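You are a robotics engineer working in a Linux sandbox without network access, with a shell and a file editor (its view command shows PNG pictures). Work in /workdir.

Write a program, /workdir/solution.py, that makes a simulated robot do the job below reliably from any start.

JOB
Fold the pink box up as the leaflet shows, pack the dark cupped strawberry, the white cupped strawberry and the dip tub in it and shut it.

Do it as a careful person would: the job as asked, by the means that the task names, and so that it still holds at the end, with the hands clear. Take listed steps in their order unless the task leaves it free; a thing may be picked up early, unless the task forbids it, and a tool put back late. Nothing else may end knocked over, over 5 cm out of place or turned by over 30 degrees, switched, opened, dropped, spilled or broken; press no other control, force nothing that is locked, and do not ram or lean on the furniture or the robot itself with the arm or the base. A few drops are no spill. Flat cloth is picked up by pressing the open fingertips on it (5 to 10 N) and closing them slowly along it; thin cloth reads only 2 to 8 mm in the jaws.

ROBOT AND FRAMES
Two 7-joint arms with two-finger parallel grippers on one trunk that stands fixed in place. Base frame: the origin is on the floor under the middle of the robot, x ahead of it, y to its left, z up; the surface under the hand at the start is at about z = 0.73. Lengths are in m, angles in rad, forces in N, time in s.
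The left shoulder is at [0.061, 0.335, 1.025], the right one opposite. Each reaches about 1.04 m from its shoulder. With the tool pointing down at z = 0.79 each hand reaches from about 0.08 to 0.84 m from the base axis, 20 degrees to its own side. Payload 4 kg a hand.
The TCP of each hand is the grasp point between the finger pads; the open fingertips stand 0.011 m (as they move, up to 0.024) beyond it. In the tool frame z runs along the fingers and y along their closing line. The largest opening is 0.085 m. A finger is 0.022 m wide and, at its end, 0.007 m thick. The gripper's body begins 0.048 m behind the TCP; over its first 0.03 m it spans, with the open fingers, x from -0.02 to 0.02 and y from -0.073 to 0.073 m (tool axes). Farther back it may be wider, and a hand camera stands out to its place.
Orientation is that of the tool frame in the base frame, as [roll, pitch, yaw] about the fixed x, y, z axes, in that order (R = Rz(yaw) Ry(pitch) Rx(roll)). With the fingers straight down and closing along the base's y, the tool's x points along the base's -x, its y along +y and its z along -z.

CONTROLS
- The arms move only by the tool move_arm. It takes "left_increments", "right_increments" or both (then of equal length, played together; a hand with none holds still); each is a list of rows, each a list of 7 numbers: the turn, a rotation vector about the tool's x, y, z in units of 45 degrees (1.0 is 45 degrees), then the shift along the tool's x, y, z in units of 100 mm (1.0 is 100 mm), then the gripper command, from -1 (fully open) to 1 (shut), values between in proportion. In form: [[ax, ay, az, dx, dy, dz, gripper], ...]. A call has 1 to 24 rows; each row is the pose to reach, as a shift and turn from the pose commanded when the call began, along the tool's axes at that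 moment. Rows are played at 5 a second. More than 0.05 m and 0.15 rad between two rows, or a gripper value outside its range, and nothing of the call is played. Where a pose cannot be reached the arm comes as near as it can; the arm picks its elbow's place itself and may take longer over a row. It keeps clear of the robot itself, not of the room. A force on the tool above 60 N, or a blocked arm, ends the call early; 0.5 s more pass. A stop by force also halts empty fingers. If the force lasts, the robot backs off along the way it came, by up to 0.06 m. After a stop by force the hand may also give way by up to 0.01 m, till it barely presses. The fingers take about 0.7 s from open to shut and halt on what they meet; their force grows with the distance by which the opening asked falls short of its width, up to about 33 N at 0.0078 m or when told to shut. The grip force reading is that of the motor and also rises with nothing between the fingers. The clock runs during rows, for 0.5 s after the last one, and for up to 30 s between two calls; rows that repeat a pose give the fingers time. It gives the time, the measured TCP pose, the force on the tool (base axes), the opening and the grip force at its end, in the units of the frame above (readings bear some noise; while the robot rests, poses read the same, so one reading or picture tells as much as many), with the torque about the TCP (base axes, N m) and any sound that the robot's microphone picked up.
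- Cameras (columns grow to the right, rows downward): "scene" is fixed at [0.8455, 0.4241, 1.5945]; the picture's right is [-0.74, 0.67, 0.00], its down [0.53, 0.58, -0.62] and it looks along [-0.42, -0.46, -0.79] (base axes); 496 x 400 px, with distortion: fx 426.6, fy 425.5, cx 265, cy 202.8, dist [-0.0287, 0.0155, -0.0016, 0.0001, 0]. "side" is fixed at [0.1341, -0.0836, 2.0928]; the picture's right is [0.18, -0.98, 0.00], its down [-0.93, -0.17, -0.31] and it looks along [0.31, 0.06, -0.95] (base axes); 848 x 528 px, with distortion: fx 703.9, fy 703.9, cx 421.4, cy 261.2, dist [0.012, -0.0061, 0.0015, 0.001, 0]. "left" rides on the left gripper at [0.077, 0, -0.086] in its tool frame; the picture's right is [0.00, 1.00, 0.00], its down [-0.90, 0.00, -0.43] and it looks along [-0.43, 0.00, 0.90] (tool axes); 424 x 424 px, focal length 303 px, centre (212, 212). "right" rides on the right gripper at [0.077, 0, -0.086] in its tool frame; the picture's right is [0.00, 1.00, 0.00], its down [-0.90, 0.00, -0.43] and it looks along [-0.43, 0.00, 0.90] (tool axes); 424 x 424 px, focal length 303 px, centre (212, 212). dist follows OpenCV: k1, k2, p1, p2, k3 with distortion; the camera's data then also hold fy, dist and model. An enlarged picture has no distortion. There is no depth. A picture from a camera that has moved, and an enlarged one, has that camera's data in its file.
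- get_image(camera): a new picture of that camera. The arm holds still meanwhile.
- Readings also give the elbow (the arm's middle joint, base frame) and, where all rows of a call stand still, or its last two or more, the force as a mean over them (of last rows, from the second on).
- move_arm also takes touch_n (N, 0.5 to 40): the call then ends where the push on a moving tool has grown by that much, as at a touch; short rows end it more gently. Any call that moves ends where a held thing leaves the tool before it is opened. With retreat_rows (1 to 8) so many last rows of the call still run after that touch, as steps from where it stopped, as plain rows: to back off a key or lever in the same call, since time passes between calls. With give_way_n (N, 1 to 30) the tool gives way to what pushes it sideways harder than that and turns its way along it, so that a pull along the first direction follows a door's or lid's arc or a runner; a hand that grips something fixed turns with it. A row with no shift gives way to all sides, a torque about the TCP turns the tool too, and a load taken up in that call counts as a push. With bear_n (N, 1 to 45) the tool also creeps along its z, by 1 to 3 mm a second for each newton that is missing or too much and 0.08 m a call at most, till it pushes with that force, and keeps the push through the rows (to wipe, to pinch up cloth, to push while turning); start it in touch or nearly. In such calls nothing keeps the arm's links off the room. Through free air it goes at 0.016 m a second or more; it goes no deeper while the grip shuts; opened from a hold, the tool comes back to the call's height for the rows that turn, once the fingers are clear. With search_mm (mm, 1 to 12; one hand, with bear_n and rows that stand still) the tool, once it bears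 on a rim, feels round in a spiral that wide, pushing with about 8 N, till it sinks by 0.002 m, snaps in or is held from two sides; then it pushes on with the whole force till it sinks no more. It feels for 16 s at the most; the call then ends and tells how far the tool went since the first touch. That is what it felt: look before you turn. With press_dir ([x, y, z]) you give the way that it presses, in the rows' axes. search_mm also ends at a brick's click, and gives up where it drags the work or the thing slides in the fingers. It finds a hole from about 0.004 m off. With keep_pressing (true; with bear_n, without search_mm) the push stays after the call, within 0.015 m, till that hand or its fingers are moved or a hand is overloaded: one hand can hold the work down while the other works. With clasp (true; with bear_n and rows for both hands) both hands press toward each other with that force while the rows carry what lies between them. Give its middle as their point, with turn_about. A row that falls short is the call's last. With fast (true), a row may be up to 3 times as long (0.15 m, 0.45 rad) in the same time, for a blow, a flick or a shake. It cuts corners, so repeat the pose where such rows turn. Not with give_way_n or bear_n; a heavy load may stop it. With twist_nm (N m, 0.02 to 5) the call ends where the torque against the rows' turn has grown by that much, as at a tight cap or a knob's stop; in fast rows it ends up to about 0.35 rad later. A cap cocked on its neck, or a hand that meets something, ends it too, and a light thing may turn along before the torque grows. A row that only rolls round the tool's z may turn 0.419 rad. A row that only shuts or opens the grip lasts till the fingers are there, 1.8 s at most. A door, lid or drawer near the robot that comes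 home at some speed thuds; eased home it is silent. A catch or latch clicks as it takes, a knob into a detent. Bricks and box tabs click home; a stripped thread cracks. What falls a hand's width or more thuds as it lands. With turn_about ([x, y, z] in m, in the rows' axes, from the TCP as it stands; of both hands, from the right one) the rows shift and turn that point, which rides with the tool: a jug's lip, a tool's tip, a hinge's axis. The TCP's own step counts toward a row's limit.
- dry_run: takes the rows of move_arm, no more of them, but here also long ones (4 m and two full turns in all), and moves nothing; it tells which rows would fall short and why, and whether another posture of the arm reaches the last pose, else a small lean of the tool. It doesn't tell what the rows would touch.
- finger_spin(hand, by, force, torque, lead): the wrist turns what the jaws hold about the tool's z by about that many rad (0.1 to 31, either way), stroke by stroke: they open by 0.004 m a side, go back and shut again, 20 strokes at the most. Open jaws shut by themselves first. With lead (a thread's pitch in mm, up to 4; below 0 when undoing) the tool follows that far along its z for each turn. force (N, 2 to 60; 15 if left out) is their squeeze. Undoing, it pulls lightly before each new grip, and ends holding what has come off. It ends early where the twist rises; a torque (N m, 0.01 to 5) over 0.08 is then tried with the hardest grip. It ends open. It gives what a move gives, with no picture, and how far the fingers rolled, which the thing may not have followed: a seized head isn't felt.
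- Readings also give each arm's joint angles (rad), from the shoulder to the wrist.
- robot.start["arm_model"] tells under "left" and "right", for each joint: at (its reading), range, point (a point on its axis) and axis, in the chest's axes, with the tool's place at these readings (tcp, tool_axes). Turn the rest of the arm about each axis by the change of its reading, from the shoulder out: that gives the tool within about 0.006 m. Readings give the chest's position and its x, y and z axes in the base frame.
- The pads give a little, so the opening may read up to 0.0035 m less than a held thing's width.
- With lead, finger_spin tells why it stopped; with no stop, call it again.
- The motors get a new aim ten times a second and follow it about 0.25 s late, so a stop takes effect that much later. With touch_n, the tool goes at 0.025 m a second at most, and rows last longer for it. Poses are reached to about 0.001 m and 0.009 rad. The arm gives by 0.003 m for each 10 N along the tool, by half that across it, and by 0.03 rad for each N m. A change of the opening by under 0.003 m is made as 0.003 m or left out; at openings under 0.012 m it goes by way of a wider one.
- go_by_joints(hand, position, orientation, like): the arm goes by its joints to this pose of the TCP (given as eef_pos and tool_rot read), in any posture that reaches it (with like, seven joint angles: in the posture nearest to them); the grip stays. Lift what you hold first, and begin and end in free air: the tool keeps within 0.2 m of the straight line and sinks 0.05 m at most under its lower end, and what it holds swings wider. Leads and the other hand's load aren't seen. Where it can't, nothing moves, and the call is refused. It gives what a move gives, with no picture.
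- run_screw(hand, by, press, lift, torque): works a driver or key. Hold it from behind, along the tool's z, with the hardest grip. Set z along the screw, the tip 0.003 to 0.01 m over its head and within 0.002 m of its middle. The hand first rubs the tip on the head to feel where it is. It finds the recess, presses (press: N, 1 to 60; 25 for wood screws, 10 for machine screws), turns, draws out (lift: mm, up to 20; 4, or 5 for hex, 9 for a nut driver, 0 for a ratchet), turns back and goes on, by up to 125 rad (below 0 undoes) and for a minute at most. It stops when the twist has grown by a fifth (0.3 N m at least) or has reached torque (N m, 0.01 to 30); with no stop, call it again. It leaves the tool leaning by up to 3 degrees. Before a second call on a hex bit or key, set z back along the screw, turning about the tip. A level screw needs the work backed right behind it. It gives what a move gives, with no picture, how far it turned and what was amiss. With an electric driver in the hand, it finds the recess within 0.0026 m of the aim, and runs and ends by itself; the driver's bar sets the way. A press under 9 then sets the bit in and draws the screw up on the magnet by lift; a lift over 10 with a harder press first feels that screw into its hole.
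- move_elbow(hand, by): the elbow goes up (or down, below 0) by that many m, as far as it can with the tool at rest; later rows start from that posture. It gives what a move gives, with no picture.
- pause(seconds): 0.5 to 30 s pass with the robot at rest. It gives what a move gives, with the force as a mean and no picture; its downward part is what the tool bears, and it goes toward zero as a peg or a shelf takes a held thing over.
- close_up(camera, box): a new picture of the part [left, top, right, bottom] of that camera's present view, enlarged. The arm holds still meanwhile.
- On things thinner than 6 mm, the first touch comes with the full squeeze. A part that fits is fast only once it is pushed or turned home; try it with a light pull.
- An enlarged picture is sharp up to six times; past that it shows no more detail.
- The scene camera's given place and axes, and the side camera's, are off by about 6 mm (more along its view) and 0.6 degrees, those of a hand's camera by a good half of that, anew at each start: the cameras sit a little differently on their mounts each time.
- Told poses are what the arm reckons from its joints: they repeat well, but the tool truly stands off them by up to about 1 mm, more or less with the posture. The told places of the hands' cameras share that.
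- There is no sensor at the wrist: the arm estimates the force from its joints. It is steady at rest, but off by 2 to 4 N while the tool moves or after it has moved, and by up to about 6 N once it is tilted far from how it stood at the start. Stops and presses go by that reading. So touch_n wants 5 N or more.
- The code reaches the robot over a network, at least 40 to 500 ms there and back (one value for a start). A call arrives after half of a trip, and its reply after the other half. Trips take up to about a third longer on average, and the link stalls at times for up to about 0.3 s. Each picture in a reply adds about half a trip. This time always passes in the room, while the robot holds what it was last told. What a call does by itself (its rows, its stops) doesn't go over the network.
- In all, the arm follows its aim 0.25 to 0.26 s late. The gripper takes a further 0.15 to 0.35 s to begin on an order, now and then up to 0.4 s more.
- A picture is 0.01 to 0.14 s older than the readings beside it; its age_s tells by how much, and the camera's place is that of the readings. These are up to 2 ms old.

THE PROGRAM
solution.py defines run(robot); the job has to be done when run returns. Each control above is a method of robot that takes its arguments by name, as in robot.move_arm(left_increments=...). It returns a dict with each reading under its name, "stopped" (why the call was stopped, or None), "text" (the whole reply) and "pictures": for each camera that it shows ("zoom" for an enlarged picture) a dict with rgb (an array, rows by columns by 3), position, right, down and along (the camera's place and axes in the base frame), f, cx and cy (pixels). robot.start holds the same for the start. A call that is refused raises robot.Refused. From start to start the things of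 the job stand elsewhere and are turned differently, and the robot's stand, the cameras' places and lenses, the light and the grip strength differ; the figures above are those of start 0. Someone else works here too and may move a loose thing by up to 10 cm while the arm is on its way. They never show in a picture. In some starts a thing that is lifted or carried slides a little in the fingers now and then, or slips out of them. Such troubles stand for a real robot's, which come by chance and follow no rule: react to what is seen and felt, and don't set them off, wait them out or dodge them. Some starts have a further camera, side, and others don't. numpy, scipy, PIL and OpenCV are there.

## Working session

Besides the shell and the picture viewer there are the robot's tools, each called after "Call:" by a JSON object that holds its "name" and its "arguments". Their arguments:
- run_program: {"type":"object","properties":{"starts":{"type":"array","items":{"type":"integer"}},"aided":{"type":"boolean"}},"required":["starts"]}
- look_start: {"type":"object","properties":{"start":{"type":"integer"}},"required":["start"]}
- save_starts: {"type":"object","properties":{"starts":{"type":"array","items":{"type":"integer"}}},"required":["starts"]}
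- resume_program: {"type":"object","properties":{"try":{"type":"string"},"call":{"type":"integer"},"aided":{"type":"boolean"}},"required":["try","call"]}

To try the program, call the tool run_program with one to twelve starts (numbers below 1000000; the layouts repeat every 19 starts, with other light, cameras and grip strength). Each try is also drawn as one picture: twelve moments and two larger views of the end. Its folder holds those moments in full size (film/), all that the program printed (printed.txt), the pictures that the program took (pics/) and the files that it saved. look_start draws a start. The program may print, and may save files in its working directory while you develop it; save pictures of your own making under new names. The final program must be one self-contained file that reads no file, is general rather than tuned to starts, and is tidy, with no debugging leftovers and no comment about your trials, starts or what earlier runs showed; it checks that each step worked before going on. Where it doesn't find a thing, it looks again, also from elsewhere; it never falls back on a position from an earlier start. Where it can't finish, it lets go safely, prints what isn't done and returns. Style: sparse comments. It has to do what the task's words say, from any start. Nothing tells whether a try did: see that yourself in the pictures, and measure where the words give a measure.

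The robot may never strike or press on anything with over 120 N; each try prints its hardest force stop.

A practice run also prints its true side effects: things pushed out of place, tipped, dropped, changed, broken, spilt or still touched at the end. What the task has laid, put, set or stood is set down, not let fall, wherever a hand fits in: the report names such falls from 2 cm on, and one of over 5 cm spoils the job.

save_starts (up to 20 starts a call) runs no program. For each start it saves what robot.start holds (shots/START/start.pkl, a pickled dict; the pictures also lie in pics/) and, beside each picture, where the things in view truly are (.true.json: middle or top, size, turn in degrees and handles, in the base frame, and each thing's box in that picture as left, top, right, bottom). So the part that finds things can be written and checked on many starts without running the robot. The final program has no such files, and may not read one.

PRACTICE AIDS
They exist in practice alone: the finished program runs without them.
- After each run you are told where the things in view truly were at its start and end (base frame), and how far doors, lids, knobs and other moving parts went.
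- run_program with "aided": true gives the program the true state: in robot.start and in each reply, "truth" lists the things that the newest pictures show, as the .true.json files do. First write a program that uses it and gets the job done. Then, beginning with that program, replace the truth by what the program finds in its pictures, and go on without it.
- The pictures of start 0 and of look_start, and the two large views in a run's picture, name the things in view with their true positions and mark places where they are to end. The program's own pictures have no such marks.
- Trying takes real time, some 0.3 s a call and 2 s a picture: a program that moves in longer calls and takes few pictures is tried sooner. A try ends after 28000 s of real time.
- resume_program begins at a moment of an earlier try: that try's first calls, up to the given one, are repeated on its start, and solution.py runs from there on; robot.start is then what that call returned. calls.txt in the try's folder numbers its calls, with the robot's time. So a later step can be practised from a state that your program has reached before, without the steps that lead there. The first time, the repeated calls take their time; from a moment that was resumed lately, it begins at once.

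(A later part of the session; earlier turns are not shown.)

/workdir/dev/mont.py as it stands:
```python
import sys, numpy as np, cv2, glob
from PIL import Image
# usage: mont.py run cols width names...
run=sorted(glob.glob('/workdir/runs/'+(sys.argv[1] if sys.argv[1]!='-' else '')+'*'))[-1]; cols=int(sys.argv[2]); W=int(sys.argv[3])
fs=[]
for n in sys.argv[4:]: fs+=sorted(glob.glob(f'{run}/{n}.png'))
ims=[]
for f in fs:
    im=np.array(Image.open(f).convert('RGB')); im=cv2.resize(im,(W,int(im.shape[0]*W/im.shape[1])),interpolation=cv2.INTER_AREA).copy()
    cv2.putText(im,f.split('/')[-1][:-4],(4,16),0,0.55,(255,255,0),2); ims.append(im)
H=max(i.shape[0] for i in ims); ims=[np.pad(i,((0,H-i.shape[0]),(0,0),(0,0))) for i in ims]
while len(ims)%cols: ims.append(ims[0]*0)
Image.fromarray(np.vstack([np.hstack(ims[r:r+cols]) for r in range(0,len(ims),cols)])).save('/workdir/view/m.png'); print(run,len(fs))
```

Call:
{"name": "resume_program", "arguments": {"try": "064_start3013", "call": 144, "aided": true}}

```text
start 3013: the program ran to its end; ended at 440 s after 42 calls; force stops 0; side effects: berry box is still touched; picture: runs/068_start3013/film.png
truly, at the start (base frame, m): pink box middle [0.513, 0.109, 0.731], turned -2.0 degrees; dark cupped strawberry middle [0.663, -0.223, 0.752], turned -4.0 degrees; pink box inside top [0.513, 0.111, 0.733], turned -2.0 degrees; white cupped strawberry middle [0.593, -0.218, 0.752], turned -4.0 degrees; dip tub middle [0.523, -0.213, 0.749], turned -94.0 degrees; pink box back wall middle [0.516, 0.21, 0.731], turned to -0.0 degrees (shut 90.0, open 0.0); pink box lid middle [0.52, 0.306, 0.731], turned to 0.0 degrees (shut 90.0, open 0.0); pink box left back ear middle [0.4, 0.214, 0.731],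 turned to 0.0 degrees (shut 90.0, open 0.0); pink box right back ear middle [0.632, 0.205, 0.731], turned to 0.0 degrees (shut 90.0, open 0.0); pink box left lid wing middle [0.414, 0.313, 0.731], turned to 0.0 degrees (shut 90.0, open 0.0); pink box left side middle [0.396, 0.113, 0.731], turned to 0.0 degrees (shut 90.0, open 0.0); pink box right lid wing middle [0.625, 0.305, 0.731], turned to 0.0 degrees (shut 90.0, open 0.0); pink box right side middle [0.629, 0.105, 0.731], turned to 0.0 degrees (shut 90.0, open 0.0); pink box lid flap middle [0.523, 0.398, 0.731], turned to 0.0 degrees (shut 90.0, open 0.0); pink box front wall middle [0.509, 0.008, 0.731], turned to -0.0 degrees (shut 90.0, open 0.0); pink box left front ear middle [0.393, 0.011, 0.731], turned to -0.0 degrees (shut 90.0, open 0.0)
truly, at the end (base frame, m): pink box middle [0.513, 0.105, 0.731], turned -2.0 degrees; dark cupped strawberry middle [0.663, -0.223, 0.752], turned -4.0 degrees; pink box inside top [0.513, 0.107, 0.733], turned -2.0 degrees; white cupped strawberry middle [0.593, -0.218, 0.752], turned -4.0 degrees; dip tub middle [0.523, -0.213, 0.749], turned -94.0 degrees; pink box inner wall middle [0.51, 0.035, 0.757], turned to 90.3 degrees (shut 90.0, open 0.0); pink box front wall middle [0.51, 0.028, 0.756], turned to 89.4 degrees (shut 90.0, open 0.0); pink box wall top middle [0.51, 0.032, 0.781], turned to 88.9 degrees (shut 90.0, open 0.0); pink box left side middle [0.422, 0.109, 0.756], turned to 91.5 degrees (shut 90.0, open 0.0); pink box left back ear middle [0.452, 0.18, 0.755], turned to 90.7 degrees (shut 90.0, open 0.0); pink box right side middle [0.604, 0.101, 0.756], turned to 91.5 degrees (shut 90.0, open 0.0); pink box back wall middle [0.517, 0.204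, 0.743], turned to 26.7 degrees (shut 90.0, open 0.0); pink box right back ear middle [0.579, 0.175, 0.755], turned to 90.3 degrees (shut 90.0, open 0.0); pink box lid flap middle [0.52, 0.293, 0.902], turned to 1.5 degrees (shut 90.0, open 0.0); pink box lid middle [0.519, 0.255, 0.819], turned to 38.5 degrees (shut 90.0, open 0.0); pink box left lid wing middle [0.413, 0.261, 0.821], turned to 0.0 degrees (shut 90.0, open 0.0)
truly, parts that move: pink box back wall turns from 90 (shut) to 0 (open) degrees: -0 at the start, -0 to 56.9 on the way, 26.7 at the end; pink box lid turns from 90 (shut) to 0 (open) degrees: 0 at the start, -0.3 to 73.4 on the way, 38.5 at the end; pink box left back ear turns from 90 (shut) to 0 (open) degrees: 0 at the start, 0 to 90.8 on the way, 90.7 at the end; pink box right back ear turns from 90 (shut) to 0 (open) degrees: 0 at the start, 0 to 90.3 on the way, 90.3 at the end; pink box left lid wing turns from 90 (shut) to 0 (open) degrees: 0 at the start, 0 to 0 on the way, 0 at the end; pink box left side turns from 90 (shut) to 0 (open) degrees: 0 at the start, 0 to 91.5 on the way, 91.5 at the end; pink box right lid wing turns from 90 (shut) to 0 (open) degrees: 0 at the start, 0 to 0 on the way, 0 at the end; pink box right side turns from 90 (shut) to 0 (open) degrees: 0 at the start, 0 to 91.5 on the way, 91.5 at the end
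```

```bash
cd /workdir; cat runs/068*/log.txt | sed -E 's/  +/ /g; s/\[ /[/g; s/np.float64//g' | cut -c1-400; python3 dev/mont.py 068 4 420 '[lr]*_scene'; tail -3 runs/068*/calls.txt
```

```text
362 v1 look 0.98 err [-0.8 1.3 0.1] 
374 v1 hold [-0.2 -0. 36.7]
376 v2 look 0.86 err [-0.5 1.4 0.1] 
 edge 231.0 [0. 2.3 3.2] [0.9 270. 3.2]
 lift 6.0 [1.7 6.2 1. ]
 l6 scene [0.5 -1.8 -0. ] lf=1 ls=92 lid=4 rlw=0 llw=0 rs=92 bw=2
 l6 side [0.5 -1.8 -0. ] lf=1 ls=92 lid=4 rlw=0 llw=0 rs=92 bw=2
 lift 16 [1.8 8.3 1.6]
 l16 scene [0.5 -1.9 0.1] lf=4 ls=92 lid=12 rlw=0 llw=0 rs=92 bw=6
 l16 side [0.5 -1.9 0.1] lf=4 ls=92 lid=12 rlw=0 llw=0 rs=92 bw=6
 lift 30 [1.7 4.6 3.2]
 l30 scene [0.5 -2.1 0.1] lf=6 ls=92 lid=27 rs=92 rlw=0 llw=0 bw=7
 l30 side [0.5 -2.3 -0.1] lf=6 ls=92 lid=27 rs=92 rlw=0 llw=0 bw=7
 lift 46 [-1.1 -0.3 0.8]
 l46 scene [0.5 -2.3 -0. ] ls=92 rs=92 bw=0 lid=8 lf=1 rlw=0
 l46 side [0.5 -2.3 -0. ] ls=92 rs=92 bw=0 lid=8 lf=1 rlw=0
 l99 scene [0.5 -2.3 -0. ] ls=92 lf=1 lid=8 rs=92 bw=0 llw=0
 l99 side [0.5 -2.3 -0. ] ls=92 lf=1 lid=8 rs=92 bw=0 rlw=0
 r1 scene [0.7 -2.3 0.1] lf=2 ls=92 lid=59 rs=92 bw=48 rlw=0
 r1 side [0.7 -2.3 0.1] lf=2 ls=92 lid=58 rs=92 bw=48 rlw=0
 r2 scene [0.7 -2.3 0.1] lf=2 ls=92 lid=73 rs=92 bw=57 llw=0
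 r2 side [0.7 -2.3 0.1] lf=2 ls=92 lid=73 rs=92 bw=57 llw=0
439 v3 look 0.66 err [-0.4 2.2 0.1] back=30/27 lid=36/38
0.5124899689189095 0.10739905384777512 -2.3221578640036324 {'left side': (91.78857167252706), 'left back ear': (90.94789822862799), 'left front ear': (89.52032030722431), 'right side': (91.6299815871246), 'right back ear': (90.5216103755649), 'right front ear': (89.44112339741237), 'front': (88.95786839093952), 'rim': 90, 'inner': 89, 'back': (29.55039558352238), 'lid': (35.88679024048359)}
/workdir/runs/068_start3013 7
184 437.4 s move_arm
185 439.1 s move_arm
186 439.5 s get_image
```

View /workdir/view/m.png

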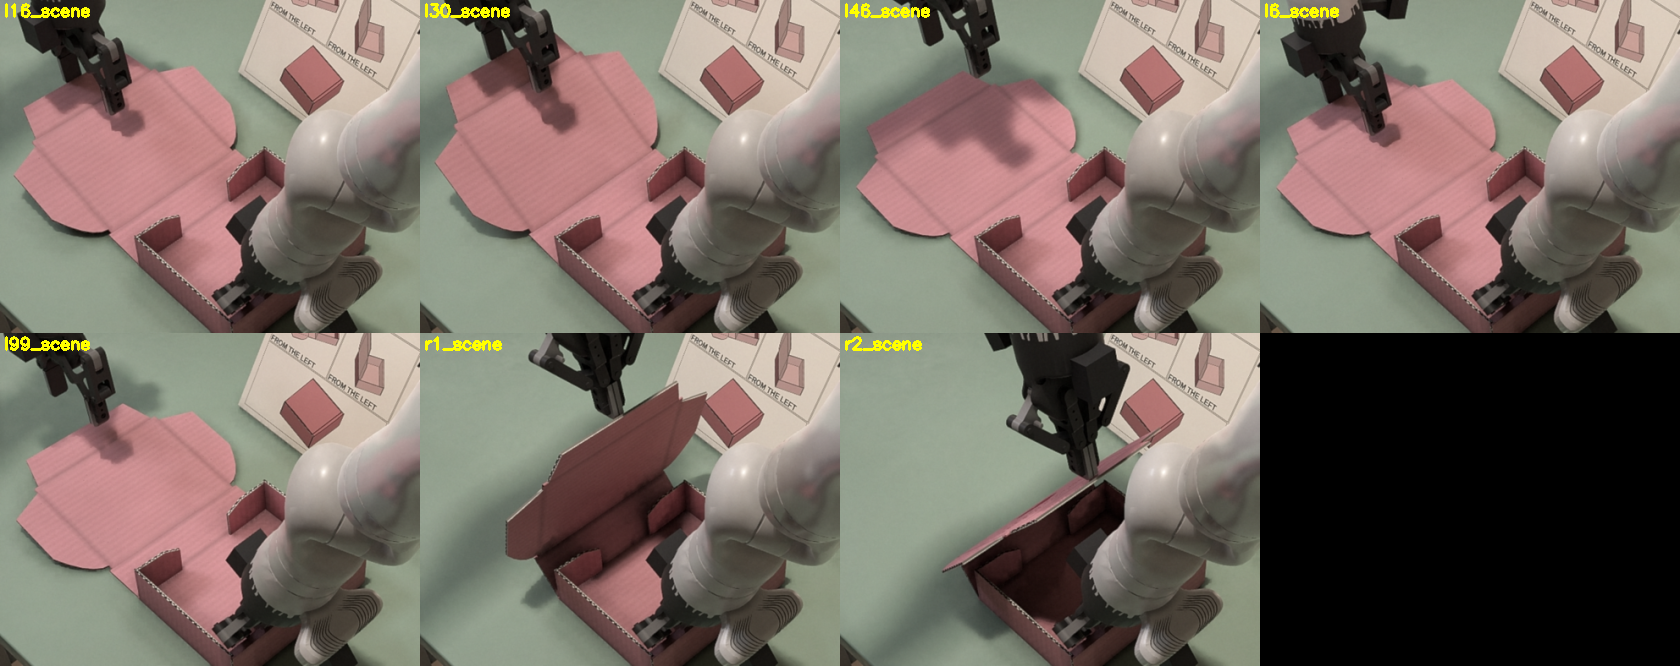

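```bash
cd /workdir; wc -l dev/*.py
```

```text
  193 dev/core.py
   66 dev/dbg.py
    2 dev/ed.py
  287 dev/fold.py
   72 dev/item.py
   16 dev/items_data.py
  276 dev/job.py
   87 dev/lib0.py
   13 dev/mont.py
   19 dev/off.py
   39 dev/plan.py
  166 dev/see.py
    9 dev/sv.py
   15 dev/vis.py
   43 dev/x.py
   14 dev/x2.py
   66 dev/x_full_aided.py
   23 dev/xlib.py
 1406 total
```

```bash
cd /workdir; cat dev/core.py dev/fold.py
```

```text
import re
from contextlib import suppress

import cv2
import numpy as np
from scipy.optimize import least_squares
from scipy.spatial.transform import Rotation

TABLE = 0.730
HANDS = ('left', 'right')
SHOULDER = {'left': np.array([0.061, 0.335, 1.025]), 'right': np.array([0.061, -0.335, 1.025])}
DOWN = np.diag([-1.0, 1.0, -1.0])


class Halt(Exception):
    """A move did not go as meant; the step can be tried again."""


class Stuck(Exception):
    """The job cannot go on."""


def vec(*a):
    return np.array(a, float)


def turn(x=0.0, y=0.0, z=0.0):
    return Rotation.from_rotvec([x, y, z], degrees=True).as_matrix()


def sind(a):
    return np.sin(np.radians(a))


def cosd(a):
    return np.cos(np.radians(a))


def reach(w):
    """How far the fingertips stand beyond the TCP at opening w (mm)."""
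    return np.sqrt(57.15 ** 2 - (w / 2 - 5.3) ** 2) - 32.9


def bearing(d):
    return np.degrees(np.arctan2(d[1], d[0]))


def heading(R, near):
    """Where the hand's camera stands about the upright, as the angle that lies nearest to near."""
    return (bearing((R[0, 0] - R[1, 1], R[1, 0] + R[0, 1])) - near + 180) % 360 - 180 + near


class Frame:
    """A place on the table; local coordinates are in mm, angles in degrees."""

    def __init__(self, x, y, yaw):
        self.x, self.y, self.yaw = x, y, yaw
        self.o, self.R = vec(x, y, TABLE), turn(z=yaw)

    def world(self, p):
        return self.o + np.asarray(p, float) @ self.R.T / 1000

    def local(self, p):
        return (np.asarray(p, float) - self.o) @ self.R * 1000

    def pose(self, tip, head, lean=(0, 0), w=0.0, off=(0, 0)):
        """Tool pose with its camera toward head and its body leaning along lean. The point
        that lies off from the middle of the fingertips (local axes, upright) comes to tip."""
        tilt = self.R @ turn(-lean[1], lean[0])
        p = self.world(tip) - tilt @ vec(off[0], off[1], -reach(w)) / 1000
        return p, tilt @ turn(z=head - 180) @ DOWN, w


def apart(a, b):
    return np.linalg.norm(a.o - b.o) * 1000


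def in_reach(h, pose):
    """The pose, leaned about its fingertips to or from the shoulder as far as the arm's reach asks."""
    p, R, w = pose
    tip = p + R[:, 2] * reach(w) / 1000
    for _ in range(25):
        arm = p - R[:, 2] * 0.31 - SHOULDER[h]
        if 0.275 < np.linalg.norm(arm) < 0.705:
            break
        R = turn(*vec(arm[1], -arm[0], 0) / np.hypot(*arm[:2]) * np.sign(np.linalg.norm(arm) - 0.5)) @ R
        p = tip - R[:, 2] * reach(w) / 1000
    return p, R, w


class Arms:
    def __init__(self, robot):
        self.robot, self.last, self.pressing = robot, robot.start, {}
        self.aim = {h: (*self.pose(h), self.opening(h)) for h in HANDS}

    def pose(self, h):
        return (np.array(self.last[h + '_eef_pos']),
                Rotation.from_euler('xyz', self.last[h + '_tool_rot']).as_matrix())

    def opening(self, h):
        return self.last[h + '_opening'] * 1000

    def force(self, h):
        return np.array(self.last[h + '_contact_force'])

    def rows(self, h, way, step, spin):
        p, R, w = self.aim[h]
        out = []
        for p1, R1, w1 in way:
            rv = Rotation.from_matrix(R.T @ R1).as_rotvec()
            n = int(np.ceil(max(np.linalg.norm(p1 - p) * 1000 / step, np.linalg.norm(rv) / spin, 1) - 1e-6))
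            out += [(p + (p1 - p) * t, R @ Rotation.from_rotvec(rv * t).as_matrix(), w + (w1 - w) * t)
                    for t in np.arange(1, n + 1) / n]
            p, R, w = p1, R1, w1
        return out

    def increments(self, h, way):
        p0, R0, _ = self.aim[h]
        return [np.r_[Rotation.from_matrix(R0.T @ R).as_rotvec(degrees=True) / 45, R0.T @ (p - p0) * 10,
                      np.clip(1 - 2 * w / 85, -1, 1)].tolist() for p, R, w in way]

    def move(self, step=30, spin=0.145, carrying=False, **args):
        """Takes each named hand through its list of poses. True if touch_n ended the move."""
        ways = {h: self.rows(h, args.pop(h), step, spin) for h in HANDS if h in args}
        done, n = 0, max(map(len, ways.values()))
        while done < n:
            part = {h: (way + way[-1:] * n)[done:min(done + 24, n)] for h, way in ways.items()}
            self.last = self.robot.move_arm(**{h + '_increments': self.increments(h, way) for h, way in part.items()}, **args)
            self.note()
            why = self.last['stopped'] or ''.join(re.findall(r'out of reach.*', self.last['text'])[:1])
            if not why:
                self.aim.update({h: way[-1] for h, way in part.items()})
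                done += 24
                continue
            row = int((re.findall(r'row (\d+)', why) or [1])[0])
            wanted = {**self.aim, **{h: way[min(row, len(way)) - 1] for h, way in part.items()}}
            touched = 'as much as was asked' in why
            # A stop makes the measured poses the commanded ones, which takes the press off a holding hand.
            eased = [h for h in self.pressing if h not in ways and self.force(h)[2] < 20]
            for h in HANDS:
                p, R = self.pose(h)
                if touched and h in ways:
                    line = wanted[h][0] - self.aim[h][0]
                    p, R = self.aim[h][0] + line * (line @ (p - self.aim[h][0])) / (line @ line + 1e-12), wanted[h][1]
                if h in ways or h in eased or h not in self.pressing:
                    self.aim[h] = p, R, wanted[h][2]
            if eased:
                self.move(step=10, **{h: [wanted[h]] * 2 for h in eased})
            if touched:
                return True
            miss = max(np.linalg.norm(self.aim[h][0] - wanted[h][0]) for h in ways)
            if not ('left the tool' in why and not carrying or 'out of reach' in why and miss < 0.004):
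                raise Halt(why)
            rest = {h: way[done + row:] for h, way in ways.items() if way[done + row:]}
            return bool(rest) and self.move(step, spin, carrying, **rest, **args)
        return False

    def wait(self, seconds):
        self.last = self.robot.pause(seconds=seconds)

    def note(self):
        pass

    def tip(self, h, frame):
        p, R = self.pose(h)
        return frame.local(p + R[:, 2] * reach(self.opening(h)) / 1000)

    def wrist(self, pose):
        return pose[0] - pose[1][:, 2] * 0.31

    def route(self, h, goal, height):
        """Poses that lead up to a height, across (turning the way the wrist allows) and down to goal."""
        p0, R0, w0 = self.aim[h]
        p1, R1, w1 = goal
        roll = np.degrees(self.last[h + '_joint angles'][6]) * (1 if h == 'right' else -1)
        h0 = heading(R0, bearing(self.wrist(self.aim[h]) - self.last[h + '_elbow']) + roll)
        h1 = heading(R1, bearing(self.wrist(goal) - SHOULDER[h]))
        tilt0, tilt1 = (Rotation.from_matrix(R @ DOWN.T @ turn(z=180 - a)).as_rotvec() for R, a in ((R0, h0), (R1, h1)))
        a, b = (vec(p[0], p[1], max(p[2], TABLE + height / 1000)) for p in (p0, p1))
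        n = int(max(abs(h1 - h0) / 8, np.linalg.norm(b - a) / 0.045, np.linalg.norm(tilt1 - tilt0) / 0.1)) + 1
        way = [(a, R0, w0)] if a[2] > p0[2] + 0.002 else []
        for t in np.arange(1, n + 1) / n:
            R = Rotation.from_rotvec(tilt0 + (tilt1 - tilt0) * t).as_matrix() @ turn(z=h0 + (h1 - h0) * t - 180) @ DOWN
            way.append((a + (b - a) * t, R, w1))
        return [in_reach(h, pose) for pose in way + [goal, goal]]

    def go(self, height=110, carrying=False, **goals):
        self.move(step=48, carrying=carrying, **{h: self.route(h, goal, height) for h, goal in goals.items()})

    def lower(self, h, pose, **args):
        """Goes to a pose where nothing should be in the way, feeling for it."""
        if self.move(touch_n=14, **{h: [pose]}, **args):
            raise Halt('something is in the way')


def hold(arms, box, h, at, head, lean):
    """Presses the shut fingertips on the card with up to 38 N and no sideways push."""
    tip = vec(*at, 3 + 9 * sind(np.hypot(*lean)))

    def pose(shift):
        return box.pose(tip + shift, head, lean)

    arms.go(**{h: pose((0, 0, 58))})
    arms.lower(h, pose((0, 0, 4)))
    arms.pressing[h] = pose((0, 0, 0))
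    back = box.local(SHOULDER[h])[:2] - at
    shift = vec(*back / np.linalg.norm(back) * 3, -15)
    for _ in range(2):
        arms.move(step=6, **{h: [pose(shift)] * 3})
        force = box.R.T @ arms.force(h)
        if force[2] < 8:
            raise Halt('nothing under the holding hand')
        shift[:2] += np.clip(force[:2] * 0.5, -4, 4)
        shift *= min(38 / force[2], 34 / np.linalg.norm(shift))
    arms.move(step=6, **{h: [pose(shift)] * 2})


def let_go(arms):
    for h in list(arms.pressing):
        p, R, w = arms.pressing.pop(h)
        arms.move(step=8, **{h: [(p, R, w), (p, R, w), (p + (0, 0, 0.012), R, w)]})


def slide(arms, box, goal):
    """Both hands press lightly on the card and take it along to goal."""
    def at(t, z):
        frame = Frame(*(box.o + (goal.o - box.o) * t)[:2], box.yaw + (goal.yaw - box.yaw) * t)
        return {'left': in_reach('left', frame.pose((15, 190, z), 90, (0, 12))),
                'right': in_reach('right', frame.pose((0, -15, z), 270, (0, -12)))}

    def move(poses, step):
        arms.move(step=step, **{h: [p[h] for p in poses] for h in HANDS})
        print('   slide', *[x for h in HANDS for x in (box.R.T @ arms.force(h), arms.tip(h, box))])

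    arms.go(**at(0, 58))
    move([at(0, 12), at(0, 4), at(0, -1), at(0, -1)], 12)
    move([at(t, -1) for t in np.linspace(0, 1, 16)], 8)
    move([at(1, 4), at(1, 12), at(1, 58)], 15)


def raise_panel(arms, box, h, hinge, out, length, head, angle, push, wary):
    """Lifts a flat panel by friction on its edge (with push), takes it anew from below and bends it to angle."""
    hinge, out, low, depth = vec(*hinge), vec(*out), -1.3, 11

    def pad(r, z, w=45.0):
        return box.pose((*(hinge + out * r), z), head, out * 4.5, w, out * w / 2)

    arms.go(**{h: pad(length + 5, 58, 75)})
    if push:
        arms.lower(h, pad(length + 5, 8, 75))
        # Where the table ends just beyond the card, the finger has to come in above its edge.
        for z in (low, 1)[wary:]:
            way = [pad(length + 4, z + 0.6, 75), pad(length + 1, z, 75), pad(length - 1, z, 75)]
            arms.move(step=4, **{h: way + [pad(length - 4, low, 75)] * 2})
            edge = (arms.tip(h, box)[:2] - hinge) @ out + 37.5
            print('   edge', round(edge, 1), box.R.T @ arms.force(h), arms.tip(h, box))
            if edge < length + 1.2:
                break
        way = [pad(edge - push / 2, low, 75), pad(edge - push, low, 75)]
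        for a in range(0, 56, 6):
            r = edge - push * np.interp(a, (20, 50), (1, 0.5))
            way.append(pad(r * cosd(a), low + r * sind(a), 75))
        arms.move(**{h: way})
        print('   lifted', box.R.T @ arms.force(h), arms.tip(h, box))
        arms.move(step=12, **{h: [pad(length * cosd(30) + 2, length * sind(50), 70), pad(length + 3, length * sind(35), 55)]})
    way = [pad(length + 3, 2, 55), pad(length, 2, 55)]
    for a in range(26, 91, 8):
        overlap, w = np.interp(a, (26, 66), (20, depth)), np.interp(a, (55, 90), (55, 45))
        way.append(pad(length * cosd(a) + 1.5 * sind(a), max(2, length * sind(a) + 1.5 - overlap), w))
    r = length - depth
    over = [pad(r * cosd(a) + 1.5 * sind(a), r * sind(a) + 1.5 - 1.5 * cosd(a))
            for a in np.linspace(90, angle, int(angle - 70) // 11)[1:]]
    arms.move(step=12, **{h: way + over})
    if angle > 160:
        # The ears meet the base and resist, so the arm gives; this makes up for it.
        for _ in range(2):
            print('   miss', box.R.T @ arms.force(h), arms.tip(h, box))
            miss = np.clip(pad(-39, 15)[0] - arms.pose(h)[0], -0.006, 0.006)
            arms.move(step=4, **{h: [(arms.aim[h][0] + miss, *over[-1][1:])] * 2})
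    arms.wait(4 if angle > 120 else 0.5)
    print('   bent', box.R.T @ arms.force(h), arms.tip(h, box))
    arms.move(**{h: over[-2::-2] + [pad(10, r + 2), pad(14, length + 12)]})


def turn_ear(arms, box, h, su, sv, head, start):
    """Sweeps the shut fingers round an ear's upright hinge."""
    def at(a, z=10):
        along, normal = vec(-su * sind(a), sv * cosd(a)), vec(su * cosd(a), sv * sind(a))
        half = 7 * abs(normal[0]) + 11 * abs(normal[1])
        tip = vec(su * 92.5, sv * 73.2) + along * 40 + normal * (half + 1.5)
        return in_reach(h, box.pose((*tip, z), head, normal * np.interp(a, (70, 110), (0, 12))))

    arms.go(**{h: at(start, 60)})
    arms.lower(h, at(start))
    arms.move(step=16, **{h: [at(a) for a in np.linspace(start + 20, 158, 18)]})
    arms.wait(3)
    arms.move(step=16, **{h: [at(a) for a in np.linspace(158, 75, 5)[1:]] + [at(75, 62)]})


def nudge_side(arms, box, h, su, deep):
    def at(u, z):
        return in_reach(h, box.pose((su * u, -50, z), 270))

    arms.go(70, **{h: at(116, 60)})
    arms.move(step=10, **{h: [at(116, 34), at(101, 34)] + [at(96 - deep, 34)] * 3 + [at(110, 36), at(112, 62)]})


def raise_front(arms, box, h, push):
    """Lifts the front panel by friction on its far edge, in three strokes as its creases give."""
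    out, length, low = vec(0, -1), 103.5, -1.3

    def pad(r, z, tilt, w=82.0):
        return box.pose((0, -76.5 - r, z + 7 * sind(tilt) - 0.6), 360, out * tilt, w, out * w / 2)

    def arc(top, overlap, tilt):
        way = [pad(edge + 4, low + 0.6, tilt), pad(edge + 1, low, tilt), pad(edge - push, low, tilt)]
        for a in np.r_[0:15:2, 15:top + 1:4]:
            r = edge - push * np.interp(a, (40, 85), (1, 0))
            way.append(pad(r * cosd(a), low + max(0, r * sind(a) - overlap), tilt, np.interp(a, (50, 85), (82, 45))))
        return way

    arms.go(**{h: pad(length + 4, 50, 3.5)})
    arms.lower(h, pad(length + 4, 6, 3.5))
    arms.move(step=5, **{h: [pad(length + 3, low + 0.6, 3.5), pad(length + 1, low, 3.5)] + [pad(length - 5, low, 3.5)] * 2})
    edge = -76.5 - arms.tip(h, box)[1] + 41
    print('   edge', round(edge, 1), box.R.T @ arms.force(h), arms.tip(h, box))
    arms.move(step=8, **{h: arc(35, 0, 3.5)[2:] + [pad(edge + 4, 45, 6), pad(edge + 4, 12, 6)]})
    arms.move(step=8, **{h: arc(47, 1, 6)})
    arms.move(step=16, **{h: [pad(edge * cosd(35) + 6, 66, 8), pad(edge + 4, 35, 8), pad(edge + 4, 10, 8)]})
    arms.move(step=10, **{h: arc(91, 10, 8)})
    arms.wait(2)
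    arms.move(step=16, **{h: [pad(r, z, 8, 45) for r, z in ((30, 92), (60, 88), (90, 88))]})


def roll_front(arms, box, h):
    """Pushes the front panel up and over the ears, and pinches its two walls together."""
    def inner(v, z, w=0.0):
        return box.pose((0, v, z), 360, w=w, off=(0, w / 2))

    def outer(w, z=3.5):
        return box.pose((0, -78, z), 360, w=w, off=(0, -w / 2))

    arms.go(**{h: inner(-179, 90)})
    way = [inner(-179, 52)] + [inner(-85 - 103.5 * cosd(a), max(52, 103.5 * sind(a) - 19)) for a in range(35, 91, 5)]
    way += [inner(-85 + 45 * sind(a), 56 + 29 * cosd(a)) for a in range(10, 91, 10)]
    arms.move(step=16, **{h: way})
    arms.move(step=3, **{h: [inner(-40, 56, 48)]})
    arms.move(step=4, **{h: [inner(-41, 42, 48), inner(-43, 32, 44), inner(-45, 24, 40), inner(-47, 13, 38), inner(-48, 3.5, 36)]})
    print('   down', box.R.T @ arms.force(h), arms.tip(h, box))
    arms.move(step=1.5, **{h: [outer(28), outer(18), outer(8)]})
    for w in (0, 8, 20):
        arms.move(**{h: [(*outer(9)[:2], w)]})
        print('   pinch', box.R.T @ arms.force(h), arms.tip(h, box), round(arms.opening(h), 1))
    arms.move(step=10, **{h: [(*outer(9, 70)[:2], 20)]})


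def press_rim(arms, box, h):
    """Presses the tabs into their slots. True if they click, or if the rim stands as low as they let it."""
    arms.go(70, **{h: box.pose((0, -72, 62), 360)})
    arms.move(step=4, **{h: [box.pose((0, -72, 38), 360)]})
    home = 'click' in arms.last['text'] or 48 < arms.tip(h, box)[2] < 52
    print('   rim', box.R.T @ arms.force(h), arms.tip(h, box))
    arms.move(step=8, **{h: [box.pose((0, -72, 70), 360)]})
    return home


def on_lid(wall, lid, s, d=0.0):
    """(v, z) of the point s along the lid from its crease and d below its middle plane."""
    slope = wall + lid
    return vec(76.5 + 49.3 * cosd(wall) + s * cosd(slope) - d * sind(slope),
               1.5 + 49.3 * sind(wall) + s * sind(slope) + d * cosd(slope))


def lift_lid(arms, box, h):
    """Takes the lid by its flap and bends it up far enough for the fingers to get under it."""
    def grip(a, w, above=12):
        lean = a + 11
        return box.pose((0, *on_lid(a, 0, 143.2) + above * vec(-sind(lean), cosd(lean))), 360, (0, -lean), w)

    arms.go(**{h: grip(0, 40, 50)})
    arms.move(step=10, **{h: [grip(0, 40)] * 2})
    arms.move(step=4, **{h: [grip(0, 0)] * 3})
    arms.move(step=12, **{h: [grip(a, 0) for a in range(3, 43, 3)]})
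    arms.wait(2)
    arms.move(step=12, **{h: [grip(a, 0) for a in range(38, 21, -4)]})
    arms.move(**{h: [grip(22, 30)]})
    arms.move(step=15, **{h: [grip(22, 30, 60)]})


def raise_lid(arms, box, h):
    """Pushes the lid up from behind till the back wall stands and the lid's own crease has given."""
    def behind(wall, lid, lean):
        m = min(lean, 90 - wall - lid)
        v, z = on_lid(wall, lid, 143.2, -1.5) - 22 * vec(sind(m), cosd(m))
        return box.pose((0, v, max(z, 4 + 22 * sind(lean))), 90, (0, lean), off=(0, -11))

    arms.go(150, **{h: box.pose((0, 285, 20), 90, (0, 35), off=(0, -11))})
    arms.move(step=14, **{h: [behind(a, 8, np.interp(a, (10, 50, 90), (35, 20, 10))) for a in range(2, 91, 4)]})
    arms.move(step=12, **{h: [behind(90, a, 10) for a in range(12, 37, 4)]})
    arms.wait(4)
    way = [behind(90 - a, 36 - a / 2, 10) for a in range(8, 49, 8)]
    arms.move(step=20, **{h: way + [box.pose((0, 250, 200), 90, (0, 10))] * 2})


def carry(arms, source, goal, width, z):
    """Takes a thing at height z and sets it down at goal, or back where it stood if goal is taken."""
    def at(frame, height, w=width - 6):
        return (*in_reach('right', frame.pose((0, 0, height), 0, w=width))[:2], w)

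    arms.move(right=[at(source, 60, width + 16)] * 2)
    arms.lower('right', at(source, z, width + 16))
    arms.move(right=[at(source, z)])
    if abs(arms.opening('right') - width) > 4:
        raise Halt('the grip does not fit')
    try:
        for frame in (goal, source):
            arms.go(z + 66, carrying=True, right=at(frame, z + 60))
            if not arms.move(touch_n=12, carrying=True, right=[at(frame, z + 15)]) or arms.tip('right', frame)[2] < z + 25:
                break
    finally:
        p, R, w = arms.aim['right']
        if arms.opening('right') > width - 4:
            arms.move(touch_n=6, carrying=True, right=[(vec(*p[:2], at(source, z - 2)[0][2]), R, w)])
    print('   set', arms.tip('right', frame), arms.opening('right'), arms.force('right'))
    p, R, _ = arms.aim['right']
    arms.move(right=[(p, R, width + 12)])
    arms.move(step=15, right=[(p + (0, 0, 0.07), R, width + 12)])


def tuck_wings(arms, box, wall, lid):
    """Each hand folds a wing in with its front finger and pushes the lid on with its rear one."""
    def at(wall, lid, u, w, ahead=0.0, deepest=24.0):
        poses = {}
        for h, su in (('left', 1), ('right', -1)):
            lean = (su * 14, su * 4)
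            across = vec(-su * sind(20), cosd(20), 0)
            rear = turn(-lean[1], lean[0]) @ across * w
            d = min(deepest, rear[1] * sind(wall + lid) - rear[2] * cosd(wall + lid) - 1.5)
            v, z = on_lid(wall, lid, 102, d)
            corner = -across[:2] * w / 2 - vec(su * cosd(20), sind(20)) * 11
            poses[h] = box.pose((su * u, v - ahead, z), 360 + su * 20, lean, w, corner)
            if u > 95:
                poses[h] = in_reach(h, poses[h])
        return poses

    def move(poses, step):
        arms.move(step=step, **{h: [p[h] for p in poses] for h in HANDS})
        print('   tuck', *[x for h in HANDS for x in (box.R.T @ arms.force(h), arms.tip(h, box))])
        return sum(arms.force(h)[2] for h in HANDS)

    arms.go(250, **at(wall, lid, 128, 80, 0, 18))
    move([at(wall, lid, 81, 80, 0, 18)] * 2, 5)
    free = move([at(a, np.interp(a, (45, 60, 80), (16, 20, 30)), np.interp(a, (60, 80), (81, 79.5)), np.interp(a, (45, 60, 75), (70, 46, 31)))
                 for a in range(50, 81, 5) if a > wall or a == 80], 12)
    # A wing that meets the top of a side wall pushes the hands up.
    lid = 42
    if move([at(83, 34, 79.5, 31, 1), at(86, 38, 79.5, 31, 3), at(88, 42, 79.5, 31, 4), at(90, 46, 80, 31, 6), at(90, 49, 81, 31, 7)], 6) < free + 14:
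        move([at(90, 52, 84, 31, 8), at(90, 56, 87, 31, 9)] + [at(90, 60, 91, 31, 9)] * 2, 6)
        lid = 54
    move([at(90, lid, 100, 44, 9, 12), at(90, lid, 130, 44, 9, 12)], 6)


def shut_lid(arms, box):
    """The left hand lowers the lid while the right keeps the flap behind the front wall."""
    def top(lid, deep=0.0):
        return box.pose((0, *on_lid(90, lid, 105, deep - 1.5 - 22 * max(0, sind(lid - 70)))), 90, (0, 20), off=(0, -11))

    def front(v):
        return box.pose((0, v, 58), 270, (0, -30), off=(0, 11))

    arms.go(190, left=top(50), right=front(-105))
    arms.move(step=5, left=[top(a) for a in (55, 60, 64, 68, 68)])
    arms.move(step=5, right=[front(-75), front(-61), front(-61)])
    arms.move(step=5, left=[top(a) for a in (72, 75, 78, 78)])
    arms.move(step=8, right=[front(-100)])
    arms.move(step=5, left=[top(a) for a in (82, 86, 90, 90)])
    arms.move(step=3, left=[top(90, 3)] * 3)
    print('   shut', box.R.T @ arms.force('left'), arms.tip('left', box))
    arms.move(step=4, left=[top(90, -6), top(90, -12)])
    arms.move(step=15, left=[top(90, -100)])
```

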